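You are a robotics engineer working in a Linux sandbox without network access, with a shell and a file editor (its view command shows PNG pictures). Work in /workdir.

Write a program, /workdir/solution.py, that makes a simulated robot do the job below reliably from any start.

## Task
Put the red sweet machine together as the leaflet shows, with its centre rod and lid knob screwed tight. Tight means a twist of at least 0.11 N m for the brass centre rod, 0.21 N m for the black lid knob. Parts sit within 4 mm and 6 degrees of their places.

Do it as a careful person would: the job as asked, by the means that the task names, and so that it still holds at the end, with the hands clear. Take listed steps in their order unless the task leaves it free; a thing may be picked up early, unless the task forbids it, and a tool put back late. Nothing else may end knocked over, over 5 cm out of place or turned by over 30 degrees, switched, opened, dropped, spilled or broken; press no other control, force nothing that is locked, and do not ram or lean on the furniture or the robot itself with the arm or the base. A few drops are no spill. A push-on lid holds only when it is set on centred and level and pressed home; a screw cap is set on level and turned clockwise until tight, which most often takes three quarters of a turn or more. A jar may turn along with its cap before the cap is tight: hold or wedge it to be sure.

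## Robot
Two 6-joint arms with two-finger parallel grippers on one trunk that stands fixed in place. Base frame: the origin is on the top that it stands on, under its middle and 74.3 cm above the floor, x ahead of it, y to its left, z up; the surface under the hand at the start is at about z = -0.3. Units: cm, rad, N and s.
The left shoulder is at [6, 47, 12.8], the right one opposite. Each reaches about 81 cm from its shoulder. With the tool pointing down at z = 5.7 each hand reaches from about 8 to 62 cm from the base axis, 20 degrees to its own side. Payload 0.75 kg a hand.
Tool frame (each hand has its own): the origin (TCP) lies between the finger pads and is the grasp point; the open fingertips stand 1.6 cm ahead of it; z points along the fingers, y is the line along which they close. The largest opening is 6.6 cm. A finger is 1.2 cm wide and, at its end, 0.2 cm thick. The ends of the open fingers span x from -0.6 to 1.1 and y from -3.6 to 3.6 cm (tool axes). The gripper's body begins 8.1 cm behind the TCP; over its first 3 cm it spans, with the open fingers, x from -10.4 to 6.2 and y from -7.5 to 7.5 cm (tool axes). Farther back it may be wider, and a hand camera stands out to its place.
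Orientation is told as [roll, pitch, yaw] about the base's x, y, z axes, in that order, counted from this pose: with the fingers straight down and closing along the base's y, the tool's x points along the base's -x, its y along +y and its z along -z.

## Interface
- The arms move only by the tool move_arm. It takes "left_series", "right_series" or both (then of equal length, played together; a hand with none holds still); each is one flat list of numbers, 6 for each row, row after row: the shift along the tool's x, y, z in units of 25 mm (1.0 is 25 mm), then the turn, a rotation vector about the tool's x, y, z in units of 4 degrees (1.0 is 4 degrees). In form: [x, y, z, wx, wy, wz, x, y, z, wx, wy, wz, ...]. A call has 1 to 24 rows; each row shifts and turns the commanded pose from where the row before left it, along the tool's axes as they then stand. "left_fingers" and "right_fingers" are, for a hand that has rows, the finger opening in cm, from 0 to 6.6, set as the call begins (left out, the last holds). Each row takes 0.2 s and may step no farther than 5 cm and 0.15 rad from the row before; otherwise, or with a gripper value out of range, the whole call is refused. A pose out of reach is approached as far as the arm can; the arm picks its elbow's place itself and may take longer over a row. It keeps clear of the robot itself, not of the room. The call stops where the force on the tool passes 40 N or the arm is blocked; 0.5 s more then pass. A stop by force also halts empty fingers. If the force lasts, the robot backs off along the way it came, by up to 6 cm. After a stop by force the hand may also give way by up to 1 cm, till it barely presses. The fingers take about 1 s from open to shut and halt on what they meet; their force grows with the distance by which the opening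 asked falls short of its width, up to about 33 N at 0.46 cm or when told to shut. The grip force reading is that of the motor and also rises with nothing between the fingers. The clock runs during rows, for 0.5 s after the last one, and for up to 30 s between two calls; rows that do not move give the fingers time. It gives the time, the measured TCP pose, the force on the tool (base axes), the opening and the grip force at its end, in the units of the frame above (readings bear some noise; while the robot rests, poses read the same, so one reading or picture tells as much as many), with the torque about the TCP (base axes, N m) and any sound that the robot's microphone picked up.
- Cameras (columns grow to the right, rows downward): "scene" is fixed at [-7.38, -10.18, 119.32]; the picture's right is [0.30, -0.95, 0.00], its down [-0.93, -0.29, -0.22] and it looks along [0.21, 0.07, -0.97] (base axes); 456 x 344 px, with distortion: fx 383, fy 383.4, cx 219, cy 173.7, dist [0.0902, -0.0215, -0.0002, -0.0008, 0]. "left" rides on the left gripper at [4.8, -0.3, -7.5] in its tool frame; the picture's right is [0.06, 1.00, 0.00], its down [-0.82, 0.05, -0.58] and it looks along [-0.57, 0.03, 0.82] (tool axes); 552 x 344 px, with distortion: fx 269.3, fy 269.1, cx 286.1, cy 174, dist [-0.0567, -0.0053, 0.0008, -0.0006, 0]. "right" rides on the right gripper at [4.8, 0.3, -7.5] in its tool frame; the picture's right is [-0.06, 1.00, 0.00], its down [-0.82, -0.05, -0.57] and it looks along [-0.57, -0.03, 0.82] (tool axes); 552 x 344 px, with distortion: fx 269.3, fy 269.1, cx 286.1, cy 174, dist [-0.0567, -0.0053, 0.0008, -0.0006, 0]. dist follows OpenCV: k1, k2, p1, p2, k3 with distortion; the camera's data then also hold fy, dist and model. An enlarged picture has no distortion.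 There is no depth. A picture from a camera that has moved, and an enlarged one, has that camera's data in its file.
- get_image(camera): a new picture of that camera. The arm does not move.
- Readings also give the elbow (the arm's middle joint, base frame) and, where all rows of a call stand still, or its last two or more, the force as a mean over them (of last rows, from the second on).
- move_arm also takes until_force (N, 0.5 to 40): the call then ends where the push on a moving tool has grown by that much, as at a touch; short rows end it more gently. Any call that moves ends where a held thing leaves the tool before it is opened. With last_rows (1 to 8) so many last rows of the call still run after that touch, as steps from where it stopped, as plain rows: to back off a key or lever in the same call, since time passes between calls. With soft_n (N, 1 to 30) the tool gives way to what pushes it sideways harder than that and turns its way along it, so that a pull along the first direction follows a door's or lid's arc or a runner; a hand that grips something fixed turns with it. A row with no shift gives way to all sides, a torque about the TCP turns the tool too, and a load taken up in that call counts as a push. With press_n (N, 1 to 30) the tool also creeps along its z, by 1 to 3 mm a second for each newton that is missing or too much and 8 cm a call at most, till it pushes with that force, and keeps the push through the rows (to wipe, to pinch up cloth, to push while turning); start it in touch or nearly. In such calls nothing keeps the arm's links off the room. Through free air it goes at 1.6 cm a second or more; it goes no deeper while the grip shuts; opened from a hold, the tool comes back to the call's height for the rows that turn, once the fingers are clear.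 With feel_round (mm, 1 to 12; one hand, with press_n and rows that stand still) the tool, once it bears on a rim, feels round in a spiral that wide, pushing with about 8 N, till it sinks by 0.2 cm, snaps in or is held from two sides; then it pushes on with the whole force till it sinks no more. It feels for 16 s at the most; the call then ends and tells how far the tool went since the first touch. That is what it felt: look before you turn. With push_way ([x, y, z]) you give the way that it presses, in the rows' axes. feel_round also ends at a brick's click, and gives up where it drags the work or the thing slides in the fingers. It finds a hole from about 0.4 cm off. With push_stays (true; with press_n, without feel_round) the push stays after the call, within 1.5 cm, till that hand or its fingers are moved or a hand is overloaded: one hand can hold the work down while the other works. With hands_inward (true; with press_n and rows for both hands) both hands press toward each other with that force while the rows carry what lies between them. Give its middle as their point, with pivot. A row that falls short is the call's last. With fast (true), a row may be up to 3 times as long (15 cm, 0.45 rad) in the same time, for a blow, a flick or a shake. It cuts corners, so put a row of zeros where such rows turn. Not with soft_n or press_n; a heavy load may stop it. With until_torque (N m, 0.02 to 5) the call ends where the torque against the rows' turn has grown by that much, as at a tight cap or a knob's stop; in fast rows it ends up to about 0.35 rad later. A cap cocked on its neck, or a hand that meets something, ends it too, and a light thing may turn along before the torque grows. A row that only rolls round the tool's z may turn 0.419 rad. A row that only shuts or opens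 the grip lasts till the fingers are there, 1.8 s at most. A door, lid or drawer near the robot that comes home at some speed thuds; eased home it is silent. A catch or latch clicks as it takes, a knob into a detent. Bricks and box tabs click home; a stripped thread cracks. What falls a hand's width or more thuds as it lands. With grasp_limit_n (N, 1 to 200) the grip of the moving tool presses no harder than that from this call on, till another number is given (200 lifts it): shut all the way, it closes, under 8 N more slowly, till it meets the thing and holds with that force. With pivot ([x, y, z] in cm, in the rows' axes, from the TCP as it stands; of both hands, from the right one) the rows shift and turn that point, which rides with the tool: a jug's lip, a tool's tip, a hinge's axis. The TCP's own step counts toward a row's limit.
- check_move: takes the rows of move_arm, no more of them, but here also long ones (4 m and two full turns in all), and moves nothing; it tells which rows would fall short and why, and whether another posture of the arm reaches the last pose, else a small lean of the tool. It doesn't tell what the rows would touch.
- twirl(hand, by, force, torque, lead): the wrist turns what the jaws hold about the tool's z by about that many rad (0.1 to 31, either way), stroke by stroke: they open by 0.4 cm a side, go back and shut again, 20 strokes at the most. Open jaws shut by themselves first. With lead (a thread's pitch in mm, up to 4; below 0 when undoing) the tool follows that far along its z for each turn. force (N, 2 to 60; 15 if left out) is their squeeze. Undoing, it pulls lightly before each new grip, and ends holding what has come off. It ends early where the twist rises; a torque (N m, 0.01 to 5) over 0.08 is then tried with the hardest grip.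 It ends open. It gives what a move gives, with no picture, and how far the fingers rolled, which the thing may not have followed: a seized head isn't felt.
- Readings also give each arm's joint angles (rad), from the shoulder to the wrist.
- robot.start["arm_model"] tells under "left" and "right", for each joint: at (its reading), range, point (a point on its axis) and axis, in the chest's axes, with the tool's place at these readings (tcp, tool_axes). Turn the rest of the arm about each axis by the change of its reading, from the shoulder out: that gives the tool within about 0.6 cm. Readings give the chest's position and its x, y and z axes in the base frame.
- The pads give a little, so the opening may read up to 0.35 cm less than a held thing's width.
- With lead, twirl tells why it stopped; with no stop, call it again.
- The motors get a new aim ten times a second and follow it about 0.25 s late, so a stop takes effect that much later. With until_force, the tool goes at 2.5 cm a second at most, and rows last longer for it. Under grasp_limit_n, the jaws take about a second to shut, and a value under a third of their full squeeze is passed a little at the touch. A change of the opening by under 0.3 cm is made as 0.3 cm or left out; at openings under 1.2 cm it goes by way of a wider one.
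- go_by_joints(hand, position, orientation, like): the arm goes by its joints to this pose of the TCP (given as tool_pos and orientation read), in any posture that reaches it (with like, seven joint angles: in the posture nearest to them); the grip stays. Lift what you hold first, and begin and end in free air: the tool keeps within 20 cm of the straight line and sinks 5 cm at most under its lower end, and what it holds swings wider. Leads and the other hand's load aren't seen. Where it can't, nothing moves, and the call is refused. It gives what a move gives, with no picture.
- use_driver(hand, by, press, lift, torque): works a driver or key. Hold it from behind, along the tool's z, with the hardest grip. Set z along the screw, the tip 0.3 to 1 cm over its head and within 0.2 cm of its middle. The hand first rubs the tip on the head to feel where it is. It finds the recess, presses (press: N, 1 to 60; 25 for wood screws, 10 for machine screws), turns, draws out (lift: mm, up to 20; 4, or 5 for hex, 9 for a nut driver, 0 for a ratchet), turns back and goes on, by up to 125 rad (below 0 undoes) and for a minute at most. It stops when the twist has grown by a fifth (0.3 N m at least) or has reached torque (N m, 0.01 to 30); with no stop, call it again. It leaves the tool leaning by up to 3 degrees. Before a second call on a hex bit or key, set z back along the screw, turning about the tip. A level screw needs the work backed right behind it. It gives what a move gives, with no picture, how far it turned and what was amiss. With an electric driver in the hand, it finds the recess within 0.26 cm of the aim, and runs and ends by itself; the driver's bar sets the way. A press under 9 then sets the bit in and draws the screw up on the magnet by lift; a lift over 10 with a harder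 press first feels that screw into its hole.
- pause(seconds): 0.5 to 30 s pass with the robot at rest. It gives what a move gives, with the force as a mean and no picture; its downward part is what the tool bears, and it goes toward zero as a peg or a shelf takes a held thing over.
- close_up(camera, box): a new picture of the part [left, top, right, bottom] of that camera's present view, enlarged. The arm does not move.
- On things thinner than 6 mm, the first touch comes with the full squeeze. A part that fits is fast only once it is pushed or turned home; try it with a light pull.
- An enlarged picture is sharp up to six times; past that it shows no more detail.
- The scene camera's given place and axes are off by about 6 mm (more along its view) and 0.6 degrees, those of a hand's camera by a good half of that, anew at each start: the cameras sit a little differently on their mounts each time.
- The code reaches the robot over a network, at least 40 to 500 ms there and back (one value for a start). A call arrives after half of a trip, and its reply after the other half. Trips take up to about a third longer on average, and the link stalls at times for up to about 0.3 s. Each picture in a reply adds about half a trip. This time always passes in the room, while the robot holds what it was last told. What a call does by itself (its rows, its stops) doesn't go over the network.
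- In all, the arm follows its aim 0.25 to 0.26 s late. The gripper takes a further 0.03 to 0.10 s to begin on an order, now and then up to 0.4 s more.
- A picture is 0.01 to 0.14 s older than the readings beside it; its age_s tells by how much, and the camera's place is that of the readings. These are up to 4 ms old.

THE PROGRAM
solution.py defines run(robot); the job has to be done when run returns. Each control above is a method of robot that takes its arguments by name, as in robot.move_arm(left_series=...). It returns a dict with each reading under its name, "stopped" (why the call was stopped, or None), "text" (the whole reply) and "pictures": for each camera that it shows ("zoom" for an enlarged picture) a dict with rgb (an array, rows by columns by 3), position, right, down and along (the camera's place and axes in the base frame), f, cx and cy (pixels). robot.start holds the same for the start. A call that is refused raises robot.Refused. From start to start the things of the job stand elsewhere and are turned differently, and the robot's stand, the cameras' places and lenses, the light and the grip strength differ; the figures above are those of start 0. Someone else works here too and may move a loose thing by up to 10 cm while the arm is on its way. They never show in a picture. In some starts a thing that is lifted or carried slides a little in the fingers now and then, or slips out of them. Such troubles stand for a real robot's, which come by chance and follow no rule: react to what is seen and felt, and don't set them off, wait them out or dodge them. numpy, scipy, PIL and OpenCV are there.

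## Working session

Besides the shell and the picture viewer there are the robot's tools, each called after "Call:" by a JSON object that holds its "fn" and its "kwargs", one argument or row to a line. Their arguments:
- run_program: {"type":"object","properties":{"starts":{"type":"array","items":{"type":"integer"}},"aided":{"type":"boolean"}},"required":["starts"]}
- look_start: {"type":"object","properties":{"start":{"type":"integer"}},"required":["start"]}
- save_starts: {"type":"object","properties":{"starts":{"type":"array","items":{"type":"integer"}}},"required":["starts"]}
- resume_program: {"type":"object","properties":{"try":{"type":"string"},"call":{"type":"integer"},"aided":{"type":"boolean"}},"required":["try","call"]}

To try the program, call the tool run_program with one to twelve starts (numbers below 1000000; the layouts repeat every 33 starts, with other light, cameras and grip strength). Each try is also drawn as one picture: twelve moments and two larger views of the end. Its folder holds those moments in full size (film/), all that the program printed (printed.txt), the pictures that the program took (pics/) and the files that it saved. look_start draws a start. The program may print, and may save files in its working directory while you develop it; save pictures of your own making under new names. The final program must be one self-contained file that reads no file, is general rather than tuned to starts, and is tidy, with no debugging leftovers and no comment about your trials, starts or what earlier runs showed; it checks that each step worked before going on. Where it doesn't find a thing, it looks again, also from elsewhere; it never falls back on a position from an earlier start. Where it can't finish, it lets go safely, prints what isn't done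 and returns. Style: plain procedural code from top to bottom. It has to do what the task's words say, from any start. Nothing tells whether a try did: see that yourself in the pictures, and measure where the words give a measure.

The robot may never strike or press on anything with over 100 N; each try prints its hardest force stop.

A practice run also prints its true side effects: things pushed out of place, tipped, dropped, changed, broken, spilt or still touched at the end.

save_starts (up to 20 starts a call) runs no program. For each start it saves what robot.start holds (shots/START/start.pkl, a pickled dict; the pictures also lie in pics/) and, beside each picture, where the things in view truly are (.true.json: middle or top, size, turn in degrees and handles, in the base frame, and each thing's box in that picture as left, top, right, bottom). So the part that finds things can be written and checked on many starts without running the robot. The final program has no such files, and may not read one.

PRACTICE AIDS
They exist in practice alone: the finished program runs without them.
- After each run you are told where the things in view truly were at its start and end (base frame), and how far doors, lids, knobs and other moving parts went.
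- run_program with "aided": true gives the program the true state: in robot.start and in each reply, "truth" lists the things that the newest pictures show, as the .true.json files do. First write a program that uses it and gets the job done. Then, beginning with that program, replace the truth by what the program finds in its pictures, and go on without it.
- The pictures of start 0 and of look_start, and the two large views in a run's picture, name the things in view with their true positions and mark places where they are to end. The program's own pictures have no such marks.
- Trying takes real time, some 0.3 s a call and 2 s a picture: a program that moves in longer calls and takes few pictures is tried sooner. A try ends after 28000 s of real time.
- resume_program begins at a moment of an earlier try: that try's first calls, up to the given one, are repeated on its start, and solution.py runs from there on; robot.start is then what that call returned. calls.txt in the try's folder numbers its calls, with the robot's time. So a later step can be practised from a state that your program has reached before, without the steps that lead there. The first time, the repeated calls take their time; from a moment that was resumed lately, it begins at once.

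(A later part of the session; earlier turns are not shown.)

```bash
cd /workdir/dev; cat s1_geom.py s2_plan.py
```

```text
"""Assemble the sweet machine in the order of its leaflet.

Lengths are in cm and poses are 4 x 4 matrices. The world frame is the base frame with z = 0 on the table.
"""
from functools import cache

import cv2
import numpy as np
from scipy.optimize import least_squares
from scipy.spatial.transform import Rotation

HANDS = ("left", "right")
OTHER = {"left": "right", "right": "left"}
ARM = {}  # per hand: joint readings, joint command, opening, calibration and what it holds
THING = {}  # per thing: its kind and its pose
SCENE = {}  # lens and pose of the fixed camera
DICE = np.random.default_rng(0)  # draws viewpoints and detours


# ---------------------------------------------------------------- poses

def rot(vector):
    return cv2.Rodrigues(np.asarray(vector, float))[0]


def rotvec(R):
    return Rotation.from_matrix(R[:3, :3]).as_rotvec()


def frame(p=(0, 0, 0), R=np.eye(3)):
    T = np.eye(4)
    T[:3, :3], T[:3, 3] = R, p
    return T


def shift(x=0.0, y=0.0, z=0.0):
    return frame((x, y, z))


def turn(x=0.0, y=0.0, z=0.0):
    return frame(R=rot((x, y, z)))


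def twist(six):
    return frame(six[:3], rot(six[3:6]))


def inv(T):
    return frame(-T[:3, :3].T @ T[:3, 3], T[:3, :3].T)


def apply(T, points):
    return np.asarray(points, float) @ T[:3, :3].T + T[:3, 3]


def unit(v):
    return v / np.maximum(np.linalg.norm(v, axis=-1, keepdims=True), 1e-9)


def between(A, B, share):
    return frame(A[:3, 3] + share * (B[:3, 3] - A[:3, 3]), A[:3, :3] @ rot(share * rotvec(inv(A) @ B)))


def apart(A, B):
    """Distance and angle between two poses."""
    return np.linalg.norm(A[:3, 3] - B[:3, 3]), np.linalg.norm(rotvec(inv(A) @ B))


def yaw_of(T):
    return np.arctan2(T[1, 0], T[0, 0])


def circle(count):
    return np.arange(count) * 2 * np.pi / count


def lattice(x, y, z, pitch):
    axes = [pitch * np.arange(-round(half / pitch), round(half / pitch) + 1) for half in (x, y, z)]
    return np.stack(np.meshgrid(*axes), -1).reshape(-1, 3)


# ---------------------------------------------------------------- arms

DOWN = frame(R=np.diag([-1.0, 1.0, -1.0]))
UPPER_ARM, FOREARM, WRIST, ELBOW_BEND = 30.585, 30.0, 19.97, 0.196
FINGERTIP, OPEN = 1.6, 6.6
SHOULDER = {"left": shift(6, 47, 12.8), "right": shift(6, -47, 12.8)}
MIRROR = {"left": np.array([-1, 1, 1, -1, 1, -1]), "right": np.ones(6)}
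LOWEST = np.array([-2.2, -1.6, 0.44, -2.6, 0.12, -2.9])
HIGHEST = np.array([2.2, 1.10, 2.90, 2.6, 2.08, 2.9])


def chain(q):
    """Tool pose, joint points and joint axes, seen from the shoulder."""
    waist = rot((0, 0, q[0]))
    elbow = waist @ (np.sin(q[1] + ELBOW_BEND), 0, np.cos(q[1] + ELBOW_BEND)) * UPPER_ARM
    forearm = waist @ rot((0, q[1] + q[2], 0))
    wrist = elbow + forearm[:, 2] * FOREARM
    rolled = forearm @ rot((0, 0, q[3]))
    R = rolled @ rot((0, q[4], 0)) @ rot((0, 0, q[5]))
    points = np.array([(0, 0, 0), (0, 0, 0), elbow, wrist, wrist, wrist])
    axes = np.array([(0, 0, 1), waist[:, 1], waist[:, 1], forearm[:, 2], rolled[:, 1], R[:, 2]])
    return frame(wrist + R[:, 2] * WRIST, R), points, axes


def jacobian(q):
    T, points, axes = chain(q)
    return np.vstack([np.cross(axes, T[:3, 3] - points).T, axes.T])


def set_calibration(hand, values):
    """values: six joint offsets, the error of the camera's mount and the error of the shoulder's place."""
    arm = ARM[hand]
    arm.update(calibration=values, offset=values[:6], eye=arm["mount"] @ twist(values[6:12]),
               base=SHOULDER[hand] @ twist(values[12:]))


def tool(hand, q=None):
    """Where the tool truly is at these joint readings."""
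    arm = ARM[hand]
    return arm["base"] @ chain((arm["q"] if q is None else q) + arm["offset"])[0]


def joints(hand, T):
    """The joint readings that put the tool at T, or None if it is out of reach."""
    T = inv(ARM[hand]["base"]) @ T
    wrist = T[:3, 3] - T[:3, 2] * WRIST
    cosine = (wrist @ wrist - UPPER_ARM ** 2 - FOREARM ** 2) / (2 * UPPER_ARM * FOREARM)
    if abs(cosine) >= 1:
        return None
    bend = np.arccos(cosine)
    lean = np.arctan2(np.hypot(*wrist[:2]), wrist[2]) - np.arctan2(FOREARM * np.sin(bend), UPPER_ARM + FOREARM * cosine)
    waist = np.arctan2(wrist[1], wrist[0])
    M = (rot((0, 0, waist)) @ rot((0, lean + bend, 0))).T @ T[:3, :3]
    q = [waist, lean - ELBOW_BEND, bend + ELBOW_BEND, np.arctan2(M[1, 2], M[0, 2]),
         np.arccos(np.clip(M[2, 2], -1, 1)), np.arctan2(M[2, 1], -M[2, 0])]
    return q - ARM[hand]["offset"]


def free_hand(point):
    """The empty hand that is nearer to the point."""
    return min(HANDS, key=lambda hand: (bool(ARM[hand]["held"]), np.linalg.norm(SHOULDER[hand][:3, 3] - point)))


def wrist_radius(q):
    """How far the wrist is from the first joint's axis. Close to it, a pose of the tool no longer settles the posture."""
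    return UPPER_ARM * np.sin(q[1] + ELBOW_BEND) + FOREARM * np.sin(q[1] + q[2])


def reach(hand, T, spare=0.0):
    """Like joints, but only for sound postures within the joints' ranges."""
    q = joints(hand, T)
    return q if q is not None and (q > LOWEST + spare).all() and (q < HIGHEST - spare).all() and wrist_radius(q) > 8 else None


# ---------------------------------------------------------------- shapes

def box(half_x, half_y, bottom, top, x=0.0, y=0.0):
    return (x, y, (bottom + top) / 2, half_x, half_y, (top - bottom) / 2, 0)


def cylinder(radius, bottom, top, x=0.0, y=0.0):
    return (x, y, (bottom + top) / 2, radius, radius, (top - bottom) / 2, 1)


# Each shape stands on its origin. The body's origin is under its spindle, and its front faces -y.
DECK, WELL, SPINDLE_TOP, SOCKET = 10.5, 8.7, 13.7, 5.2
POST_LENGTH, PANE_HEIGHT = 12.8, 10.9
CORNERS = [(1, 1), (-1, 1), (-1, -1), (1, -1)]
SHAPE = {
    "body": [box(7.8, 9.5, 0, 1.2, y=-1.7), box(6.7, 6.7, 1.2, WELL), cylinder(0.36, WELL, SPINDLE_TOP),
             box(6.7, 1.4, WELL, DECK, y=5.3), box(6.7, 1.4, WELL, DECK, y=-5.3),
             box(1.4, 6.7, WELL, DECK, x=5.3), box(1.4, 6.7, WELL, DECK, x=-5.3),
             box(0.28, 0.6, 4.7, 9.45, 3.33, -7.3), box(0.28, 0.6, 4.7, 9.45, -3.33, -7.3),
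             box(3.0, 2.0, 1.2, 3.0, y=-8.8)],
    "coin plate": [box(2.95, 0.29, 0, 5.5), box(1.1, 0.9, 1.4, 3.6, y=-1.2), box(2.1, 0.4, 2.1, 3.0, y=-2.5)],
    "wheel": [cylinder(3.75, 0, 1), cylinder(1.19, 1, 2.4)],
    "stirrer": [cylinder(1.19, 0, 1.4), box(3.4, 0.17, 0.08, 0.42), box(0.17, 3.4, 0.08, 0.42)],
    "rod": [cylinder(1.08, 0, 1.5), cylinder(0.68, 1.5, 5.5), cylinder(0.98, 5.5, 8.3), cylinder(0.36, 8.3, 12)],
    "post": [box(0.8, 0.8, 0, POST_LENGTH)],
    "pane": [box(4.75, 0.15, 0, PANE_HEIGHT)],
    "lid": [box(6.6, 6.6, 0, 1.2), cylinder(1.8, 1.2, 2.8)],
    "knob": [cylinder(1.56, 0, 1.8)],
    "post rack": [box(6, 10, 0, 2)],
    "pane rack": [box(6.2, 10, 0, 2.6)],
    "leaflet": [box(21, 0.6, 0, 0.3 + 1.99 * i, y=1.15 * i - 9.1) for i in range(14)],
    "clutter": [box(36, 70, 0, 14, 30)],  # stands for all that has not been found yet
    "room": [cylinder(6.4, 0, 8, -2.6), cylinder(3.5, 0, 90, -3), box(5, 100, 0, 100, 80)]
            + [cylinder(8, 0, 12, 6, y) for y in (-47, 47)] + [box(17, 11, 0, 1.5, 0, y) for y in (-47, 47)],
}
SHAPE = {kind: np.array(solids, float) for kind, solids in (SHAPE | {"front": SHAPE["body"]}).items()}


def kind_of(name):
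    return THING[name]["kind"]


def holder(name):
    return next((hand for hand in HANDS if ARM[hand]["held"] == name), None)


def pose_of(name):
    hand = holder(name)
    return tool(hand) @ ARM[hand]["grip"] if hand else THING[name]["pose"]


def set_pose(name, T):
    hand = holder(name)
    THING[name]["pose"] = T
    if hand:
        ARM[hand]["grip"] = inv(tool(hand)) @ T


def bounding_ball(solids):
    low, high = (solids[:, :3] - solids[:, 3:6]).min(0), (solids[:, :3] + solids[:, 3:6]).max(0)
    return (low + high) / 2, np.linalg.norm(high - low) / 2


BOUNDS = {kind: bounding_ball(solids) for kind, solids in SHAPE.items()}


def middle_of(kind):
    return BOUNDS[kind][0]


def distance_to(kind, T, points):
    """Signed distance from each point to a shape at pose T."""
    solids = SHAPE[kind]
    local = apply(inv(T), points)[:, None] - solids[:, :3]
    out = np.abs(local) - solids[:, 3:6]
    is_round = solids[:, 6] > 0
    out[:, is_round, 0] = np.hypot(local[:, is_round, 0], local[:, is_round, 1]) - solids[is_round, 3]
    out[:, is_round, 1] = -99
    return (np.linalg.norm(np.maximum(out, 0), axis=2) + np.minimum(out.max(2), 0)).min(1)


def skin_of(kind, pitch):
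    """Points spread over the surface of a shape."""
    points = []
    for solid in SHAPE[kind]:
        axes = [np.linspace(-1, 1, int(2 * half / pitch) + 2) for half in solid[3:6]]
        grid = np.stack(np.meshgrid(*axes), -1).reshape(-1, 3)
        grid = grid[np.abs(grid).max(1) == 1]
        if solid[6]:
            grid[:, :2] = unit(grid[:, :2]) * np.abs(grid[:, :2]).max(1, keepdims=True)
        points.append(solid[:3] + grid * solid[3:6])
    return np.vstack(points)


SKIN = {kind: skin_of(kind, 7 if kind == "leaflet" else 1.3) for kind in SHAPE if kind not in ("room", "clutter")}


def points_of(name):
    return apply(pose_of(name), SKIN[kind_of(name)])


def finger_section(depth):
    """Half width, inner face and outer face of a shut finger, that far behind its tip."""
    return 0.6 + 2.1 * min(depth / 6.6, 1), 0.08 * depth, 0.2 + 2.45 * min(depth / 5.6, 1)


def gripper_balls():
    """Balls that fill the shut gripper: x, y, z, radius, and the side to which each moves on opening."""
    balls = [(4.8, 0, -7.7, 1.4, 0), (3, 0, -8.4, 0.9, 0), (-9.5, 0, -11.6, 2.9, 0), (-6, 0, -12.6, 2.3, 0),
             (-1, 0, -12.5, 3.8, 0), (-0.5, 0, -16.5, 4.2, 0), (0, 0, -20, 4.2, 0)]
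    balls += [(x, y, -8.6, 1.8, 0) for x in (-1.3, 1.0) for y in np.linspace(-6.4, 6.4, 8)]
    for depth in (0.12, 0.6, 1.2, 1.9, 2.7, 3.6, 4.6, 5.8, 7.2):
        half, inner, outer = finger_section(depth)
        radius = (outer - inner) / 2
        balls += [(x * (half - 0.8 * radius), side * (inner + radius), FINGERTIP - depth, radius, side)
                  for x in (-1, -0.33, 0.33, 1) for side in (-1, 1)]
    return np.array(balls)


GRIPPER = gripper_balls()


def hand_balls(T, width):
    centres = GRIPPER[:, :3] + np.outer(GRIPPER[:, 4], (0, width / 2, 0))
    return apply(T, centres), GRIPPER[:, 3]


def arm_balls(hand, q=None, width=None):
    arm = ARM[hand]
    T, points, _ = chain((arm["q"] if q is None else q) + arm["offset"])
    centres, radii = hand_balls(arm["base"] @ T, arm["width"] if width is None else width)
    shares = np.linspace(0, 1, 8)[:, None]
    links = np.vstack([points[2] * shares[4:], points[2] + (points[3] - points[2]) * shares[1:7]])
    return np.vstack([centres, apply(arm["base"], links)]), np.r_[radii, 4.5, 5, 5.5, 5.5, 5, 4, 3.5, 3.5, 3.5, 3.5]


def free_space(points, ignore=()):
    """Distance from each point to the table and to what stands on it."""
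    held = [arm["held"] for arm in ARM.values()]
    nearest = points[:, 2]
    for name, thing in THING.items():
        if thing["pose"] is not None and name not in ignore and name not in held:
            nearest = np.minimum(nearest, distance_to(thing["kind"], thing["pose"], points))
    return nearest


def load_points(hand, q=None):
    arm = ARM[hand]
    return apply(tool(hand, q) @ arm["grip"], SKIN[THING[arm["held"]]["kind"]]) if arm["held"] else np.zeros((0, 3))


def with_load(hand, q=None, width=None):
    centres, radii = arm_balls(hand, q, width)
    load = load_points(hand, q)
    return np.vstack([centres, load]), np.r_[radii, np.full(len(load), 0.3)]


def gap_between(first, second):
    squares = (first[0] ** 2).sum(1)[:, None] + (second[0] ** 2).sum(1) - 2 * first[0] @ second[0].T
    return (np.sqrt(np.maximum(squares, 0)) - first[1][:, None] - second[1]).min()


def clearance(hand, q, width=None):
    """Smallest gap between the arm with its load and everything else."""
    centres, radii = with_load(hand, q, width)
    return min((free_space(centres) - radii).min(), gap_between((centres, radii), with_load(OTHER[hand])) - 1)


# ---------------------------------------------------------------- where the parts go, and how they are held

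POST_TOP = WELL + POST_LENGTH
THREAD = 0.5  # how far the rod and the knob sink as they are screwed on
ROD_TOP, LID_FOOT = 24.6, 20.7

# Per kind, in the leaflet's order: the height of its foot when set in place, how far above that it first meets
# its seat, the number of turns at which it looks alike, and how far above its place the fingers let it go.
SEAT = {
    "coin plate": (5.0, 4.4, 1, 1.8),
    "wheel": (WELL, SPINDLE_TOP - WELL, 3, 0),
    "stirrer": (WELL + 2.4, SPINDLE_TOP - WELL - 2.4, 4, 0),
    "rod": (SPINDLE_TOP - 0.6, 0.6, 24, 0),
    "post": (WELL, DECK - WELL, 4, 0),
    "pane": (DECK, POST_TOP - DECK, 2, 0),
    "lid": (LID_FOOT, ROD_TOP - LID_FOOT, 4, 0),
    "knob": (ROD_TOP - 0.6, 0.6, 24, 0),
}
# How each part may rest on the table. The coin plate leans on its lower edge and its handle.
RESTING = {kind: [np.eye(4)] for kind in SHAPE} | {
    "coin plate": [shift(z=0.29 * np.sin(0.7)) @ turn(x=0.7)],
    "rod": [np.eye(4), shift(z=1.08) @ turn(x=np.pi / 2 + 0.015)],
    "post": [shift(z=0.8) @ turn(x=np.pi / 2)],
    "pane": [shift(z=0.15) @ turn(x=np.pi / 2)],
}
HANDED_OVER = ("rod", "post", "pane")  # too unsteady to be stood on the table between two grasps
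HOVER = 1.4


def places(kind):
    """The poses, in the body's frame, that parts of this kind have in the finished machine."""
    height = SEAT[kind][0]
    if kind == "post":
        return [shift(x * SOCKET, y * SOCKET, height) for x, y in CORNERS]
    if kind == "pane":
        return [turn(z=angle) @ shift(0, SOCKET, height) for angle in circle(4)]
    return [shift(0, -7.08 if kind == "coin plate" else 0, height)]


def nearest_goal(kind, place, T):
    """Of the alike turns in which a part fills its place, the one nearest to the pose T."""
    return min((place @ turn(z=angle) for angle in circle(SEAT[kind][2])), key=lambda goal: apart(pose_of("body") @ goal, T)[1])


def pinch(point, yaw, tilt, width, cost):
    """A grasp whose fingers bear on the point, a little behind their tips. Its pose is the tool's, seen from the part."""
    pose = frame(point) @ turn(z=yaw) @ turn(y=-np.radians(tilt)) @ DOWN @ shift(z=0.6 - FINGERTIP)
    return dict(pose=pose, width=width, opening=min(width + 1.8, OPEN), tilt=tilt, cost=cost + (tilt / 40) ** 2)


def pinches(kind):
    tilts = (0, 8, -8, 16, -16, 25, -25, 35, -35, 45, -45, 55)
    steep = tilts + (-55, 65, -65, 78, -78, 90, -90)
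    if kind == "coin plate":
        return [pinch((0, 0, 4.7), yaw + np.pi / 2, tilt, 5.9, 0) for yaw in circle(2) for tilt in tilts]
    if kind == "post":
        return [pinch((0, 0, z), yaw, tilt, 1.6, abs(z - 9.5) / 5) for z in (8, 9.5, 11.3) for yaw in circle(4) for tilt in steep]
    if kind == "pane":
        return [pinch((x, 0, z), yaw, tilt, 0.3, abs(z - 8.6) / 5 + abs(x) / 5) for x in (0, -2, 2) for z in (7, 8.6, 9.8)
                for yaw in circle(2) for tilt in steep]
    if kind == "rod":
        return [pinch((0, 0, 6.5), yaw, tilt, 1.96, 0) for yaw in circle(24) for tilt in steep]
    holds = {"wheel": [(1.75, 2.36, 0)], "stirrer": [(0.85, 2.36, 0), (1.25, 2.36, 1)], "lid": [(2.05, 3.5, 0)], "knob": [(0.9, 3.1, 0)]}
    return [pinch((0, 0, height + min(abs(tilt), 35) / 150), yaw, tilt, width, cost)
            for height, width, cost in holds[kind] for yaw in circle(24) for tilt in tilts]


def fits_hand(kind, grasp):
    """Whether nothing but the pads touches the part."""
    centres, radii = hand_balls(grasp["pose"], grasp["width"] + 0.3)
    gaps = distance_to(kind, np.eye(4), centres) - radii
    return gaps.min() > 0.08 and gaps[GRIPPER[:, 4] == 0].min() > 0.5


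def back_off(kind, pose):
    """How far the tool draws back along its axis till the fingertips are well clear of the part."""
    points = apply(inv(pose), SKIN[kind])
    return FINGERTIP + 2.0 - points[np.abs(points[:, 0]) < 2.2, 2].min(initial=FINGERTIP)


GRASPS = {kind: [dict(grasp, away=back_off(kind, grasp["pose"])) for grasp in pinches(kind) if fits_hand(kind, grasp)]
          for kind in SEAT}


# ---------------------------------------------------------------- choosing hands and grasps

def cheapest(options, extra_cost, leeway=0.15):
    """Within leeway, the option with the least sum of its own cost (its first item) and a slow, non-negative extra cost."""
    best, least = None, np.inf
    for option in sorted(options, key=lambda option: option[0]):
        if option[0] >= least - leeway:
            break
        cost = option[0] + extra_cost(*option[1:])
        if cost < least:
            best, least = (cost,) + tuple(option[1:]), cost
    return best


def cost_of(option):
    return option[0] if option else np.inf


def strain(hand, poses):
    """A cost for running through these tool poses in one posture: infinite if the arm can't."""
    cost, before = 0, None
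    for T in poses:
        q = reach(hand, T, 0.02)
        if q is None or (before is not None and np.abs(q - before).max() > 1.2):
            return np.inf
        cost = max(cost, 4 * max(0, 0.7 - q[2]) + 4 * max(0, 0.5 - q[4]) + 3 * max(0, q[4] - 1.95))
        before = q
    return cost


def squeeze(hand, poses, width, name, least=0.25):
    """A cost for the lack of room around the hand at these tool poses: infinite if it would touch."""
    gap = np.inf
    for T in poses:
        centres, radii = arm_balls(hand, joints(hand, T), width)
        gaps = free_space(centres, (name,)) - radii
        gaps += np.where(radii < 0.3, 0.6 * (gaps >= centres[:, 2] - radii), -0.3 * (radii > 1.3))
        if gaps.min() < least or (centres[:, 2] - radii).min() < 0.1:
            return np.inf
        gap = min(gap, gaps.min())
    return 2 * max(0, 0.8 - gap)


def pick_poses(kind, T, grasp):
    """The tool at the part, half way and all the way back from it, and with the part lifted."""
    at = T @ grasp["pose"]
    lift = {"pane": 4.0, "post": 3.5}.get(kind, 3.0)
    if np.hypot(*(T - THING["body"]["pose"])[:2, 3]) < 8.5:
        lift = max(lift, SEAT[kind][0] + hover_height(kind) - T[2, 3])
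    return [at, at @ shift(z=-grasp["away"] / 2), at @ shift(z=-grasp["away"]), shift(z=lift) @ at]


def hover_height(kind):
    foot, entry, _, _ = SEAT[kind]
    return max(entry, DECK - foot) + HOVER


def place_poses(kind, goal, grasp):
    """The tool over the seat, half way down, right down, where it lets go, and drawn back."""
    at = THING["body"]["pose"] @ goal @ grasp["pose"]
    top, short = hover_height(kind), SEAT[kind][3]
    low = shift(z=short) @ at
    return [shift(z=top) @ at, shift(z=(top + short) / 2) @ at, at, low, low @ shift(z=1.2 - grasp["away"])]


def pick_room(name, T, hand, grasp, least=0.25):
    return squeeze(hand, pick_poses(kind_of(name), T, grasp), grasp["opening"], name, least)


def ways_to_hold(name):
    """(cost, hand, grasp) for the hold that a hand has on the part, or else for each grasp that is within reach."""
    hand, kind = holder(name), kind_of(name)
    if hand:
        return [(0, hand, ARM[hand]["grasp"])]
    ways = [(strain(hand, pick_poses(kind, pose_of(name), grasp)) + grasp["cost"], hand, grasp) for hand in HANDS for grasp in GRASPS[kind]]
    return [way for way in ways if way[0] < np.inf]


def room_to_hold(name, hand, grasp):
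    return 0 if holder(name) else pick_room(name, pose_of(name), hand, grasp)


def goals_in_reach(kind, place, hand, grasp):
    """(cost, goal) for each of the alike turns in which this hold can bring the part to its place."""
    goals = [place @ turn(z=angle) for angle in circle(SEAT[kind][2])]
    ways = [(strain(hand, place_poses(kind, goal, grasp)), goal) for goal in goals]
    return [way for way in ways if way[0] < np.inf]


def best_goal(name, place, hand, grasp):
    def room(goal):
        poses = place_poses(kind_of(name), goal, grasp)
        return max(squeeze(hand, poses[3:], min(grasp["width"] + 0.8, OPEN), name, 0.1),
                   squeeze(hand, [poses[i] for i in (3, 1, 0)], grasp["width"] - 0.1, name, 0.15))

    return cheapest(goals_in_reach(kind_of(name), place, hand, grasp), room)


def ways_to_place(kind, place):
    """(cost, hand, grasp) for each hold with which the place is within reach."""
    ways = [(min(map(cost_of, goals_in_reach(kind, place, hand, grasp)), default=np.inf) + grasp["cost"], hand, grasp)
            for hand in HANDS for grasp in GRASPS[kind]]
    return [way for way in ways if way[0] < np.inf]


def plan_direct(name, place):
    """The best (cost, hand, grasp) that takes the part to its place in one grasp, or None."""
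    def extra_cost(hand, grasp):
        cost = cost_of(best_goal(name, place, hand, grasp))
        return cost + room_to_hold(name, hand, grasp) if cost < np.inf else cost

    return cheapest(ways_to_hold(name), extra_cost)


def free_spots(name):
    """Resting poses on clear parts of the table."""
    spots = lattice(18, 36, 0, 6) + (26, 0, 0)
    room = np.min([distance_to(thing["kind"], thing["pose"], spots + (0, 0, 1)) for other, thing in THING.items()
                   if other != name and thing["pose"] is not None], axis=0)
    rest = RESTING[kind_of(name)][0]
    rest = frame(apply(rest, middle_of(kind_of(name))) * (-1, -1, 0)) @ rest
    size = np.linalg.norm(apply(rest, SKIN[kind_of(name)])[:, :2], axis=1).max()
    return [frame(spot) @ turn(z=yaw) @ rest for spot in spots[np.argsort(-room)][:(room > size + 2).sum()] for yaw in circle(8)]


def meeting_poses():
    """Poses in the air, beside the machine, at which a part may change hands."""
    body = THING["body"]["pose"][:3, 3]
    return [frame(spot) @ turn(z=yaw) @ turn(y=lean) @ shift(z=-8) for lean in (0, -0.6, 0.6)
            for spot in lattice(8, 20, 0, 8) + (27, 0, 27) if np.hypot(*(spot - body)[:2]) > 14 for yaw in circle(12)]


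def hands_agree(giving, taking):
    """Whether two hands can hold a part by these grasps, and come and go, without meeting."""
    return all(gap_between(hand_balls(giving["pose"] @ shift(z=-first), giving["opening"]),
                           hand_balls(taking["pose"] @ shift(z=-second), taking["opening"])) > 0.8
               for first, second in ((0, 0), (3, 0), (0, 3)))


def plan_two_grasps(name, place):
    """The best (hand, grasp, pose between, second hand, second grasp) by way of the table or the other hand, or None.

    Without a place, any second grasp will do.
    """
    kind = kind_of(name)
    in_air = kind in HANDED_OVER
    stops = meeting_poses() if in_air else free_spots(name)
    firsts = ways_to_hold(name)
    seconds = [(g["cost"], hand, g) for hand in HANDS for g in GRASPS[kind]] if place is None else ways_to_place(kind, place)
    ways = firsts + seconds

    @cache
    def room_at_end(i):
        if i < len(firsts):
            return room_to_hold(name, *ways[i][1:])
        return 0 if place is None else cost_of(best_goal(name, place, *ways[i][1:]))

    @cache
    def strains(i):
        return np.array([strain(ways[i][1], pick_poses(kind, stop, ways[i][2])) for stop in stops])

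    def room_between(stop, holds):
        cost = sum(pick_room(name, stop, hand, grasp, 2.5 if in_air else 0.6) for _, hand, grasp in holds)
        if in_air and cost < np.inf:
            arms = [arm_balls(hand, joints(hand, stop @ grasp["pose"]), grasp["opening"]) for _, hand, grasp in holds]
            if gap_between(*arms) < 0.7 or free_space(apply(stop, SKIN[kind]), (name,)).min() < 3:
                return np.inf
        return cost

    @cache
    def best_stop(i, j):
        return cheapest([(cost, stop, (ways[i], ways[j])) for cost, stop in zip(strains(i) + strains(j), stops)], room_between, 0.5)

    def extra_cost(i, j):
        if room_at_end(i) == np.inf or room_at_end(j) == np.inf or (in_air and not hands_agree(ways[i][2], ways[j][2])):
            return np.inf
        return room_at_end(i) + room_at_end(j) + cost_of(best_stop(i, j))

    best = cheapest([(ways[i][0] + ways[j][0], i, j) for i in range(len(firsts)) for j in range(len(firsts), len(ways))
                     if ways[i][1] != ways[j][1] or not in_air], extra_cost, 0.8)
    return best and ways[best[1]][1:] + (best_stop(*best[1:])[1],) + ways[best[2]][1:]
```

```bash
cd /workdir/dev; cat s3_motion.py
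```

```text
# ---------------------------------------------------------------- moving

class Trouble(Exception):
    """A step did not work out."""


PARKED = np.array([0, -0.55, 1.55, 0, 1.95, 0])
STIFFNESS = np.array([4300, 26500, 22700, 7800, 3700, 1000])  # N cm per rad


def take_readings(reply):
    """Joint readings are coarse; the finer reading of the TCP sharpens them."""
    for hand, arm in ARM.items():
        if hand + "_tool_pos" in reply:
            q = np.delete(reply[hand + "_joint angles"], 2) * MIRROR[hand]
            J = jacobian(q)[:3]
            miss = reply[hand + "_tool_pos"] - (SHOULDER[hand] @ chain(q)[0])[:3, 3]
            arm["q"] = q + J.T @ np.linalg.solve(J @ J.T + 150 * np.eye(3), miss)
            arm["width"] = reply[hand + "_grip_width"]
    return reply


def give(q):
    """How far each joint sags under the arm's weight, and how far it trails its command while it moves."""
    T, points, axes = chain(q)
    spans = T[:3, 3] + points[3] - 2 * points
    spans[1] += points[2]
    levers = -np.cross(axes, spans)[:, 2] / 100
    return (levers * (0, 0.0165, 0.015, 0.055, 0.025, 0),
            np.abs(levers) * (0, 0.0117, 0.0115, 0, 0, 0) + (0.0018, 0.0001, 0.0001, 0.0015, 0.0023, 0.003))


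def anchor(robot, hand):
    """Make the commanded pose known, by sending the arm to where it stands. Calls of relative steps add up small errors."""
    arm = ARM[hand]
    command = arm["q"] - give(arm["q"])[0]
    T = SHOULDER[hand] @ chain(command)[0]
    try:
        take_readings(robot.go_by_joints(hand=hand, position=T[:3, 3].tolist(),
                                         orientation=Rotation.from_matrix((T @ DOWN)[:3, :3]).as_euler("xyz").tolist(),
                                         like=np.insert(command * MIRROR[hand], 2, 0).tolist()))
        arm.update(command=command, calls=0)
    except robot.Refused as refusal:
        print(f"The {hand} arm goes on by relative steps:", refusal)


def play(robot, hand, commands, **options):
    """Send joint commands as rows of tool steps, and check that the arm follows and keeps its load."""
    arm = ARM[hand]
    for first in range(0, len(commands), 24):
        rows = []
        for command in commands[first:first + 24]:
            step = inv(chain(arm["command"])[0]) @ chain(command)[0]
            rows += (step[:3, 3] / 2.5).tolist() + (np.degrees(rotvec(step)) / 4).tolist()
            arm["command"] = command
        try:
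            reply = take_readings(robot.move_arm(**{hand + "_series": rows}, **options))
        except robot.Refused as refusal:
            reply = {"stopped": refusal}
        lag = apart(tool(hand), tool(hand, arm["command"] + give(arm["q"])[0]))[0]
        stopped = reply["stopped"] or (lag > 3.5 and "it fell short of its aim")
        arm["calls"] += 1
        if stopped:
            arm.update(command=arm["q"], calls=np.inf)
        if arm["held"] and ("left the tool" in str(stopped) or arm["width"] < 0.06):
            name = arm["held"]
            THING[name].update(pose=pose_of(name), lost=True)
            arm["held"] = None
            raise Trouble(f"the {name} has slipped out of the fingers")
        if stopped:
            THING["body"]["lost"] = True
            raise Trouble(f"the {hand} arm stopped: {stopped}")
    return reply


def follow(robot, hand, path, press=0.0, **options):
    """Run through joint readings, leading each joint by what it loses to weight and friction. press is a push downward in N."""
    arm = ARM[hand]
    if arm["calls"] > 15 and not press:
        anchor(robot, hand)
    start = turning_point = arm["q"]
    commands = []
    for q in path:
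        sag, friction = give(q)
        push = -press * jacobian(q)[2] / STIFFNESS
        moved = np.abs(q - turning_point) > 0.0008
        arm["way"] = np.where(moved, np.sign(q - turning_point), np.where(np.abs(push) > 0.001, np.sign(push), arm["way"]))
        turning_point = np.where(moved, q, turning_point)
        commands.append(q - sag + arm["way"] * friction * arm["drag"] + arm["trim"] + push)
    reply = play(robot, hand, commands, **options)
    if not press:
        lag = 0.15 * (np.abs(path[-1] - start) > 0.02) * np.clip(path[-1] - arm["q"], -0.006, 0.006)
        arm["trim"] = np.clip(arm["trim"] + lag, -0.008, 0.008)
        arm["drag"] = np.clip(arm["drag"] + lag * arm["way"] / friction, 0.7, 1.3)
    return reply


def line(hand, A, B, pace):
    distance, angle = apart(A, B)
    count = int(max(distance / pace, angle / min(0.12, 0.1 * pace))) + 1
    path = [joints(hand, between(A, B, (i + 1) / count)) for i in range(count)]
    if any(q is None for q in path) or np.abs(np.diff([joints(hand, A)] + path, axis=0)).max() > 1:
        raise Trouble(f"a straight move of the {hand} hand is out of reach")
    return path


def glide(robot, hand, *poses, pace=1.0, **options):
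    """Move the tool along straight lines, by at most pace per row."""
    stops = (tool(hand),) + poses
    return follow(robot, hand, [q for A, B in zip(stops, poses) for q in line(hand, A, B, pace)], **options)


def nudge(robot, hand, step):
    """Shift the command without turning it. A tiny roll to and fro makes the arm take up even the smallest step."""
    now = tool(hand, ARM[hand]["command"])
    commands = line(hand, now, frame(step) @ now, 0.3)
    return play(robot, hand, commands + [commands[-1] + (0, 0, 0, 0, 0, 0.0014), commands[-1]])


def settle(robot, hand, T, within=0.1):
    """Bring the fingertips closely to their place, without forcing them there."""
    for limit in (1.3, 1.1, 0.9, 0.9, 0.9):
        miss = apply(T, (0, 0, 1)) - apply(tool(hand), (0, 0, 1))
        if np.abs(miss).max() < within:
            return
        if np.abs(miss).max() > limit:
            raise Trouble(f"something is in the way of the {hand} hand")
        nudge(robot, hand, miss * (0.6, 0.6, 0.9))


def set_fingers(robot, hand, width, rows=3, **options):
    return play(robot, hand, [ARM[hand]["command"]] * rows, **{hand + "_fingers": float(min(width, OPEN))}, **options)


def joint_steps(a, b, pace):
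    """Postures on the straight way from a to b, such that nothing moves much farther than pace between them."""
    probes = [chain(a + (b - a) * share)[0] for share in np.linspace(0, 1, 5)]
    length = 4 * max(max(distance, 28 * angle) for distance, angle in map(apart, probes, probes[1:]))
    count = int(max(length, 15 * np.abs(b - a).max()) / pace) + 1
    return [a + (b - a) * (i + 1) / count for i in range(count)]


def route(hand, goal, margins=(2.5, 1.5)):
    """Postures that lead to the goal clear of everything, by the widest of these margins that can be kept. Or None."""
    start = ARM[hand]["q"]
    ends = [(tool(hand, q), clearance(hand, q) - 0.15) for q in (start, goal)]
    checked = {}

    def is_free(q):
        T = tool(hand, q)
        needed = min(margins[0], *(gap + 0.2 * max(0, apart(T, end)[0] - 3) for end, gap in ends))
        return wrist_radius(q) > 5 and clearance(hand, q) >= needed

    def is_open(a, b):
        key = a.tobytes() + b.tobytes()
        if key not in checked:
            steps = joint_steps(a, b, 2.0)
            checked[key] = all(map(is_free, steps[::-4] + steps))
        return checked[key]

    def exits(q):
        T = tool(hand, q)
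        lifts = [shift(z=z) for z in (3, 7, 14)] + [shift(*DICE.uniform(-z, z, 2), z) for z in (5, 10)]
        moved = [joints(hand, pose) for pose in [lift @ T for lift in lifts] + [T @ shift(z=-6)]]
        raised = [q - (0, angle, 0, 0, -angle, 0) for angle in (0.15, 0.35)]
        inside = [np.clip(p, LOWEST, HIGHEST) for p in moved + raised if p is not None]
        return [p for p in inside if np.abs(p - q).max() < 1 and is_open(q, p)]

    if is_open(start, goal):
        return [goal]
    outs, ins = [[]] + [[q] for q in exits(start)], [[]] + [[q] for q in exits(goal)]
    middles = [[], [PARKED], ARM[hand]["trail"]]
    for _ in range(30):
        q = start + (goal - start) * DICE.uniform(0, 1, 6)
        q[:3] += DICE.uniform((-0.4, -0.8, -0.5), (0.4, 0, 0.5))
        middles.append([np.clip(q, LOWEST, HIGHEST)])
    paths = [[start] + out + middle + back + [goal] for out in outs for middle in middles for back in ins]
    for path in sorted(paths, key=lambda p: np.linalg.norm(np.diff(p, axis=0) * (3, 3, 2, 1, 1, 1), axis=1).sum()):
        if all(map(is_open, path, path[1:])):
            return path[1:]
    return route(hand, goal, margins[1:]) if margins[1:] else None


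def travel(robot, hand, goal, stops=None):
    """Go to a posture through free air, by these stops if its route is known."""
    arm = ARM[hand]
    if goal is None:
        raise Trouble(f"a pose is out of the {hand} arm's reach")
    if np.abs(goal - arm["q"]).max() < 0.02:
        return
    stops = stops or route(hand, goal)
    if not stops:
        raise Trouble(f"no clear way for the {hand} arm")
    starts, path = [arm["q"]] + stops[:-1], []
    arm["trail"] = [] if goal is PARKED else starts[::-1] + arm["trail"][:8]
    for a, b in zip(starts, stops):
        steps = joint_steps(a, b, 3.0 if arm["held"] else 3.4)
        path += [(2 * a + steps[0]) / 3] + steps[:-1] + [(2 * b + ([a] + steps)[-2]) / 3, b]
    follow(robot, hand, path)


def park(robot, hand):
    travel(robot, hand, PARKED)
    if not ARM[hand]["held"] and ARM[hand]["width"] < OPEN - 0.4:
        set_fingers(robot, hand, OPEN, 1)
```

```bash
cd /workdir/dev; cat s7_job.py s8_screw.py s9_main.py
```

```text
# ---------------------------------------------------------------- measuring parts closely

def fit_held(name, views):
    """Fit a held part where it should be and where it may have slid to. The second has to fit clearly better."""
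    T, pads = pose_of(name), tool(holder(name)) @ shift(z=1)
    swung = [pads @ turn(y=angle) @ inv(pads) @ T for angle in np.linspace(-0.3, 0.3, 25)]
    slid = match(name, swung, lattice(1.2, 0.2, 1.2, 0.2) @ pads[:3, :3].T, views, 0.25)[1]
    first, second = (refine(name, start, views, (0.2, 0.15, 0.2, 0.02, 0.04, 0.02), pads, 0.25) for start in (T, slid))
    return second if second["share"] > first["share"] + 0.06 and second["count"] > first["count"] else first


def look_again(robot, hand, name, earlier):
    """Fit a part's pose to earlier views and a new one. The new one counts most: it shares the errors of the hand."""
    view = photograph(robot, hand, points_of(name), 1.8)
    views = earlier + [view]
    fit = fit_held(name, views) if holder(name) else fit_resting(name, [pose_of(name)], views)
    fit = fit_one_view(name, fit["pose"], view)
    if fit["share"] < 0.5 and not holder(name):
        THING["body" if THING[name].get("fitted") else name]["lost"] = True
        raise Trouble(f"the {name} isn't where it was")
    set_pose(name, fit["pose"])
    return views


def views_around(robot, hand, name):
    """Two pictures of a part at the machine, from different sides."""
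    views, tried = [], []
    for _ in range(5):
        points = np.vstack([points_of(name)[::len(SKIN[kind_of(name)]) // 30 + 1], deck_points()])
        go_and_see(robot, hand, points, (20, 38), from_new_side(tried, points, 0.65), (name, "body"))
        tried.append(sight(hand))
        stood = pose_of("body")
        view = machine_view(robot, hand, name)
        views = [dict(old, pose=pose_of("body") @ inv(stood) @ old["pose"]) for old in views] + [view] * bool(view)
        if len(views) == 2:
            return views
    THING["body"]["lost"] = True
    raise Trouble("the machine isn't where it was")


def measure_hold(robot, hand):
    """Measure the held part against the machine, so that the hand's own errors drop out."""
    arm = ARM[hand]
    name = arm["held"]
    stood = pose_of("body")
    views = views_around(robot, OTHER[hand], name)
    if apart(stood, pose_of("body"))[0] > 0.8 or apart(stood, pose_of("body"))[1] > 0.1:
        raise Trouble("the machine has been moved")
    travel(robot, OTHER[hand], PARKED)
    own = machine_view(robot, hand, name, slack=0)
    fit = fit_held(name, views + [own] * bool(own))
    if fit["share"] < 0.4:
        raise Trouble(f"the {name} can't be made out in the fingers")
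    set_pose(name, fit["pose"])
    distance, angle = apart(inv(arm["grip"]), arm["grasp"]["pose"])
    if distance > 0.6 or angle > 0.09:
        arm["grasp"] = dict(arm["grasp"], pose=inv(arm["grip"]), away=back_off(kind_of(name), inv(arm["grip"])))
        raise Trouble(f"the {name} has slid in the fingers")


# ---------------------------------------------------------------- taking and leaving parts

def grips(hand, grasp):
    return max(grasp["width"] - 0.45, 0.1) < ARM[hand]["width"] < grasp["width"] + 0.35


def release(robot, hand):
    arm = ARM[hand]
    set_pose(arm["held"], pose_of(arm["held"]))
    arm["held"] = None
    set_fingers(robot, hand, arm["grasp"]["width"] + 0.8, 5)
    glide(robot, hand, tool(hand) @ shift(z=1.2 - arm["grasp"]["away"]), pace=0.7)


def close_in(robot, hand, name, grasp):
    """Look at a part from two sides and bring the open fingers around it."""
    def before():
        return pick_poses(kind_of(name), pose_of(name), grasp)[2]

    ARM[hand]["grasp"] = grasp
    last_side = unit((before() @ ARM[hand]["eye"])[:3, 3] - points_of(name).mean(0))
    go_and_see(robot, hand, points_of(name), (16, 26),
               lambda way: abs(unit(way) @ last_side - 0.65) + 3 * max(0, 0.6 - unit(way)[2]), (name,))
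    views = look_again(robot, hand, name, [])
    set_fingers(robot, hand, max(grasp["opening"], 4.5), 1)
    travel(robot, hand, joints(hand, before()))
    look_again(robot, hand, name, views)
    set_fingers(robot, hand, grasp["opening"], 1)
    at = pose_of(name) @ grasp["pose"]
    glide(robot, hand, at @ shift(z=1 - grasp["away"]), at @ shift(z=-0.5), pace=0.7)
    glide(robot, hand, at, pace=0.2)
    settle(robot, hand, at)


def pick(robot, hand, name, grasp):
    """Take a part from where it rests, or from the other hand."""
    giver = holder(name)
    close_in(robot, hand, name, grasp)
    at, _, before, lifted = pick_poses(kind_of(name), pose_of(name), grasp)
    set_fingers(robot, hand, 0, 6)
    if not grips(hand, grasp):
        set_fingers(robot, hand, grasp["opening"], 5)
        glide(robot, hand, before, pace=0.7)
        raise Trouble(f"the fingers missed the {name}")
    off = inv(tool(hand)) @ at
    if giver:
        release(robot, giver)
    else:
        THING[name]["home"] = pose_of(name)
    ARM[hand].update(held=name, grip=shift(off[0, 3], 0, off[2, 3]) @ turn(y=rotvec(off)[1]) @ inv(grasp["pose"]))
    if giver:
        park(robot, giver)
    else:
        glide(robot, hand, lifted, pace=0.5)


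def lower(robot, hand, aim, entry, floor, berth=(0, 0)):
    """Lower the held part till it is floor above the aim, or till it bears on something. Returns its height above the aim.

    It is steered closely over the aim till it has sunk to entry, and keeps the berth till shortly before that.
    """
    def offset():
        return pose_of(ARM[hand]["held"])[:3, 3] - aim[:3, 3]

    leeway = 0.04 if kind_of(ARM[hand]["held"]) == "pane" else 0.18  # most seats guide a part, but the posts give way
    stall, waits, free_force = 0, 0, 1
    for _ in range(70):
        side, height = offset()[:2], offset()[2]
        above = height > entry + 0.05 and stall < 0.3
        if height < floor + 0.1 or (height < entry and np.abs(side).max() > 0.7):
            break
        side -= np.multiply(berth, height > entry + 0.9) if above else np.clip(side, -leeway, leeway)
        drop = 0.2 if abs(height - entry) < 0.9 or height < max(floor, 0) + 0.9 else 0.35 if above else 0.6
        if above and height < entry + 0.45 and np.abs(side).max() > 0.07 and waits < 5:
            drop, waits = 0, waits + 1
        force = nudge(robot, hand, np.r_[-0.6 * side, -drop])[hand + "_wrist_force"][2]
        sinks = height - offset()[2] > max(0.4 * drop, 0.05)
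        stall = 0 if sinks else stall + drop
        if stall > 1.15 or force > free_force + (5 if stall > 0.3 else 14):
            break
        if sinks and above:
            free_force = max(free_force, force)
    return offset()[2]


def set_down(robot, hand, spot):
    arm = ARM[hand]
    name = arm["held"]
    entry = 2 if kind_of(name) in RACKS else 0.2
    travel(robot, hand, joints(hand, shift(z=3 + entry / 2) @ spot @ inv(arm["grip"])))
    glide(robot, hand, shift(z=1 + entry) @ spot @ inv(arm["grip"]), pace=0.4)
    lower(robot, hand, spot, entry, -0.6)
    nudge(robot, hand, (0, 0, 0.4))
    release(robot, hand)
    set_pose(name, spot)
    park(robot, hand)


# ---------------------------------------------------------------- fitting parts to the machine

def insert(robot, hand, goal):
    """Lower the held part into its seat. Where it meets the rim or jams, lift it and try again a little to one side."""
    arm = ARM[hand]
    kind = kind_of(arm["held"])
    _, entry, _, short = SEAT[kind]
    berth = -0.3 * (kind == "coin plate") * pose_of("body")[:2, 1]  # the plate has to pass the edge of the deck
    for scatter in (0, 0.03, 0.07):
        aim = pose_of("body") @ goal @ shift(*DICE.normal(0, scatter, 2))
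        hover = shift(*berth, hover_height(kind)) @ aim @ inv(arm["grip"])
        rise = shift(z=max(hover[2, 3] - tool(hand)[2, 3], 0)) @ tool(hand)
        glide(robot, hand, between(rise, hover, 0.5), hover, shift(z=-0.3) @ hover, pace=0.3)
        settle(robot, hand, shift(z=-0.3) @ hover, 0.35)
        if lower(robot, hand, aim, entry, short or -0.6, berth) < short + min(0.45, entry / 2):
            nudge(robot, hand, (0, 0, 0.4 * (short == 0)))
            return
    glide(robot, hand, hover, pace=0.4)
    raise Trouble(f"the {arm['held']} doesn't go into its seat")


def inspect(robot, hand, name, goal):
    """Check from two sides that a part sits in its place, and in doubt from two more."""
    for _ in range(2):
        views = views_around(robot, hand, name)
        place = pose_of("body") @ goal
        fit = refine(name, place, views, (0.2, 0.2, 0.3, 0.02, 0.02, 0.05), place, 0.3)
        if fit["share"] > 0.48 and apart(fit["pose"], place)[0] < 0.4:
            THING[name].update(pose=fit["pose"], fitted=True)
            return
    THING[name]["lost"] = True
    raise Trouble(f"the {name} isn't in its place")


def carry_over(robot, hand, place):
    """Bring the held part down to just above its place. Returns the turn in which it is to go in."""
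    name, grasp = ARM[hand]["held"], ARM[hand]["grasp"]
    best = best_goal(name, place, hand, grasp)
    if not best:
        raise Trouble(f"this hold doesn't bring the {name} to its place")
    hover = place_poses(kind_of(name), best[1], grasp)[0]
    higher = next(pose for pose in (shift(z=z) @ hover for z in (1.5, 1, 0.5, 0)) if reach(hand, pose) is not None)
    travel(robot, hand, joints(hand, higher))
    glide(robot, hand, hover, pace=0.4)
    return best[1]


def advance(robot, kind, place):
    """Bring a part of this kind one grasp nearer to the place. Returns whether it is there."""
    names = [name for name, thing in THING.items() if thing["kind"] == kind and not thing.get("fitted")]
    for name in names:
        goal = nearest_goal(kind, place, pose_of(name))
        if not holder(name) and apart(pose_of("body") @ goal, pose_of(name))[0] < 0.6:
            inspect(robot, free_hand(pose_of(name)[:3, 3]), name, goal)
            return True
    names = [name for name in names if holder(name)] or names
    direct, name = min(((plan_direct(name, place), name) for name in names), key=lambda pair: cost_of(pair[0]))
    plan = direct and direct[1:]
    while not plan and names:
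        name = names.pop()
        plan = plan_two_grasps(name, place)
    plan = plan or plan_two_grasps(name, None)
    if not plan:
        raise Trouble(f"no grasp brings a {kind} to its place")
    hand, grasp = plan[:2]
    park(robot, OTHER[hand])
    if not holder(name):
        pick(robot, hand, name, grasp)
    if direct:
        goal = carry_over(robot, hand, place)
        measure_hold(robot, hand)
        insert(robot, hand, goal)
        release(robot, hand)
        inspect(robot, hand, name, goal)
    elif kind in HANDED_OVER:
        travel(robot, hand, joints(hand, plan[2] @ grasp["pose"]))
        pick(robot, plan[3], name, plan[4])
    else:
        set_down(robot, hand, plan[2])
    return bool(direct)


# ---------------------------------------------------------------- screwing

PITCH, THREAD_TURN = 0.125, 24.5
TWIST = {"rod": 0.11, "knob": 0.21}  # N m at which each is tight
PRESS = {"rod": 2.5, "knob": 5}  # N that keep the thread engaged and the machine from turning along
WRIST_DRAG = 0.05  # N m that the wrist reads when it turns freely


def stroke_angles(hand, name, grasp):
    """The widest clockwise sweep about the part's axis that the hand can make with this grasp."""
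    sweeps, before = [[]], None
    for angle in np.arange(0, -4 * np.pi, -0.1):
        T = THING[name]["pose"] @ turn(z=angle) @ grasp["pose"]
        q = joints(hand, T)
        fine = strain(hand, [T, shift(z=0.5) @ T]) < 0.8 and squeeze(hand, [shift(z=-0.2) @ T], grasp["opening"], name, 0) < np.inf
        if not fine or before is None or np.abs(q - before).max() > 0.5:
            sweeps.append([])
        if fine:
            sweeps[-1].append(angle)
        before = q
    return np.array(max(sweeps, key=len))


def plan_strokes(name):
    """The hand, the grasp, the sweep and the angle at which to come in and go out."""
    best, least = None, np.inf
    for grasp in sorted({g["tilt"]: g for g in GRASPS[kind_of(name)]}.values(), key=lambda g: abs(g["tilt"])):
        grasp = dict(grasp, pose=shift(z=0.4) @ grasp["pose"])  # the fingers creep down as they press and turn
        for hand in HANDS if abs(grasp["tilt"]) / 20 < least - 0.5 else ():
            angles = stroke_angles(hand, name, grasp)
            doors = [(abs(angle - angles.mean()), angle) for angle in angles
                     if reach(hand, THING[name]["pose"] @ turn(z=angle) @ grasp["pose"] @ shift(z=-grasp["away"])) is not None]
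            cost = abs(grasp["tilt"]) / 20 + 30 / max(len(angles), 1)
            if doors and len(angles) > 6 and cost < least:
                best, least = (hand, grasp, angles, min(doors)[1]), cost
    if best is None:
        raise Trouble(f"no hand can turn the {name}")
    return best


def screw_tight(robot, name):
    """Turn a part clockwise, stroke by stroke, till it holds its twist at once in each new grip."""
    hand, grasp, angles, door = plan_strokes(name)
    thing, needed = THING[name], TWIST[kind_of(name)]
    thing.setdefault("turned", 0.0)

    def at(angle):
        return thing["pose"] @ turn(z=angle) @ grasp["pose"]

    def sweep(start, end):
        path = [joints(hand, at(angle)) for angle in np.linspace(start, end, int(abs(end - start) / 0.11) + 2)]
        if any(q is None for q in path):
            raise Trouble(f"the {name} is out of reach")
        return path

    def resists(torque):
        return torque > needed * (0.5 if thing["turned"] > 0.75 * THREAD_TURN else 1)

    def tighten(angle, finest):
        """One stroke, which ends soon after the part resists. Returns the angle reached and the highest twist."""
        torques = [0]
        while angle > angles[-1] + 0.05 and sum(map(resists, torques)) < 3 and torques[-1] < 1.3 * needed:
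            step = min(np.clip(THREAD_TURN - 3 - thing["turned"], finest, 0.9), angle - angles[-1])
            step = min(step, 0.1) if resists(torques[-1]) else step
            reply = follow(robot, hand, sweep(angle, angle - step), PRESS[kind_of(name)])
            torques.append(reply[hand + "_wrist_torque"][2] - WRIST_DRAG)
            thing["pose"] = thing["pose"] @ shift(z=-PITCH * step / (2 * np.pi) * (thing["turned"] < THREAD_TURN))
            angle, thing["turned"] = angle - step, thing["turned"] + step
            if not grips(hand, grasp):
                return angle, 0
        return angle, max(torques)

    park(robot, OTHER[hand])
    close_in(robot, hand, name, dict(grasp, pose=turn(z=door) @ grasp["pose"]))
    angle, held, limit = door, [], thing["turned"] + 1.6 * THREAD_TURN
    while sum(torque > 1.15 * needed for torque in held[1:]) < 2 and len(held) < 7 and thing["turned"] < limit:
        start = angles[0] if not held or angle < angles[-1] + 1 else angle - 0.15
        follow(robot, hand, sweep(angle, start))
        settle(robot, hand, at(start))
        set_fingers(robot, hand, 0, 5)
        angle, torque = tighten(start, 0.1 if held else 0.2)
        held = held * int(start - angle < 0.85) + [torque] if resists(torque) else []
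        follow(robot, hand, [ARM[hand]["q"]] * 3, **{hand + "_fingers": grasp["opening"]})
    follow(robot, hand, sweep(angle, door))
    glide(robot, hand, at(door) @ shift(z=-grasp["away"]), pace=0.7)
    if len(held) < 3 or max(held) < needed:
        raise Trouble(f"the {name} doesn't get tight")
    print(f"The {name} held a twist of {max(held):.2f} N m.")
    inspect(robot, hand, name, upright(0, 0, 0, SEAT[kind_of(name)][0] - THREAD))
    return True


# ---------------------------------------------------------------- the job

def get_clear(robot, hand):
    """Draw the hand out of a tight spot: upward with a part, backward without."""
    arm, T = ARM[hand], tool(hand)
    if not arm["held"] and "grasp" in arm and arm["width"] < arm["grasp"]["width"] + 0.5:
        follow(robot, hand, [arm["q"]] * 4, **{hand + "_fingers": arm["grasp"]["opening"]})
    for distance in range(14):
        pose = shift(z=distance) @ T if arm["held"] else T @ shift(z=-distance)
        q = joints(hand, pose)
        if q is None:
            break
        if clearance(hand, q) > 0.8:
            if distance:
                glide(robot, hand, pose, pace=0.5)
            break
    park(robot, hand)


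def persist(robot, step, *details):
    """Repeat a step till it is done. After a mishap, get the hands clear and look for what has gone astray."""
    mishap = None
    for _ in range(10):
        try:
            if mishap:
                for hand in HANDS:
                    get_clear(robot, hand)
                find_lost_things(robot)
                mishap = None
            if step(robot, *details):
                return
        except Trouble as trouble:
            print("Trying again:", trouble)
            mishap = trouble
    raise mishap or Trouble("a part gets no nearer to its place")


def let_go(robot):
    for hand, arm in ARM.items():
        try:
            get_clear(robot, hand)
            name = arm["held"]
            if name:
                spots = [THING[name]["home"]] + free_spots(name)
                best = cheapest([(strain(hand, pick_poses(kind_of(name), spot, arm["grasp"])), spot) for spot in spots],
                                lambda spot: pick_room(name, spot, hand, arm["grasp"]))
                if best:
                    set_down(robot, hand, best[1])
        except Trouble as trouble:
            print(f"The {hand} hand isn't clear:", trouble)


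def run(robot):
    wake(robot)
    to_do = list(SEAT)
    try:
        persist(robot, calibrate_arms)
        persist(robot, find_parts)
        while to_do:
            kind = to_do[0]
            for place in sorted(places(kind), key=lambda place: -min(map(cost_of, ways_to_place(kind, place)), default=0)):
                persist(robot, advance, kind, place)
            if kind in TWIST:
                persist(robot, screw_tight, kind)
            to_do.pop(0)
        print("The sweet machine is assembled.")
    except Trouble as trouble:
        print(f"Stopped because {trouble}. Not done: {', '.join(to_do)}.")
    let_go(robot)
```

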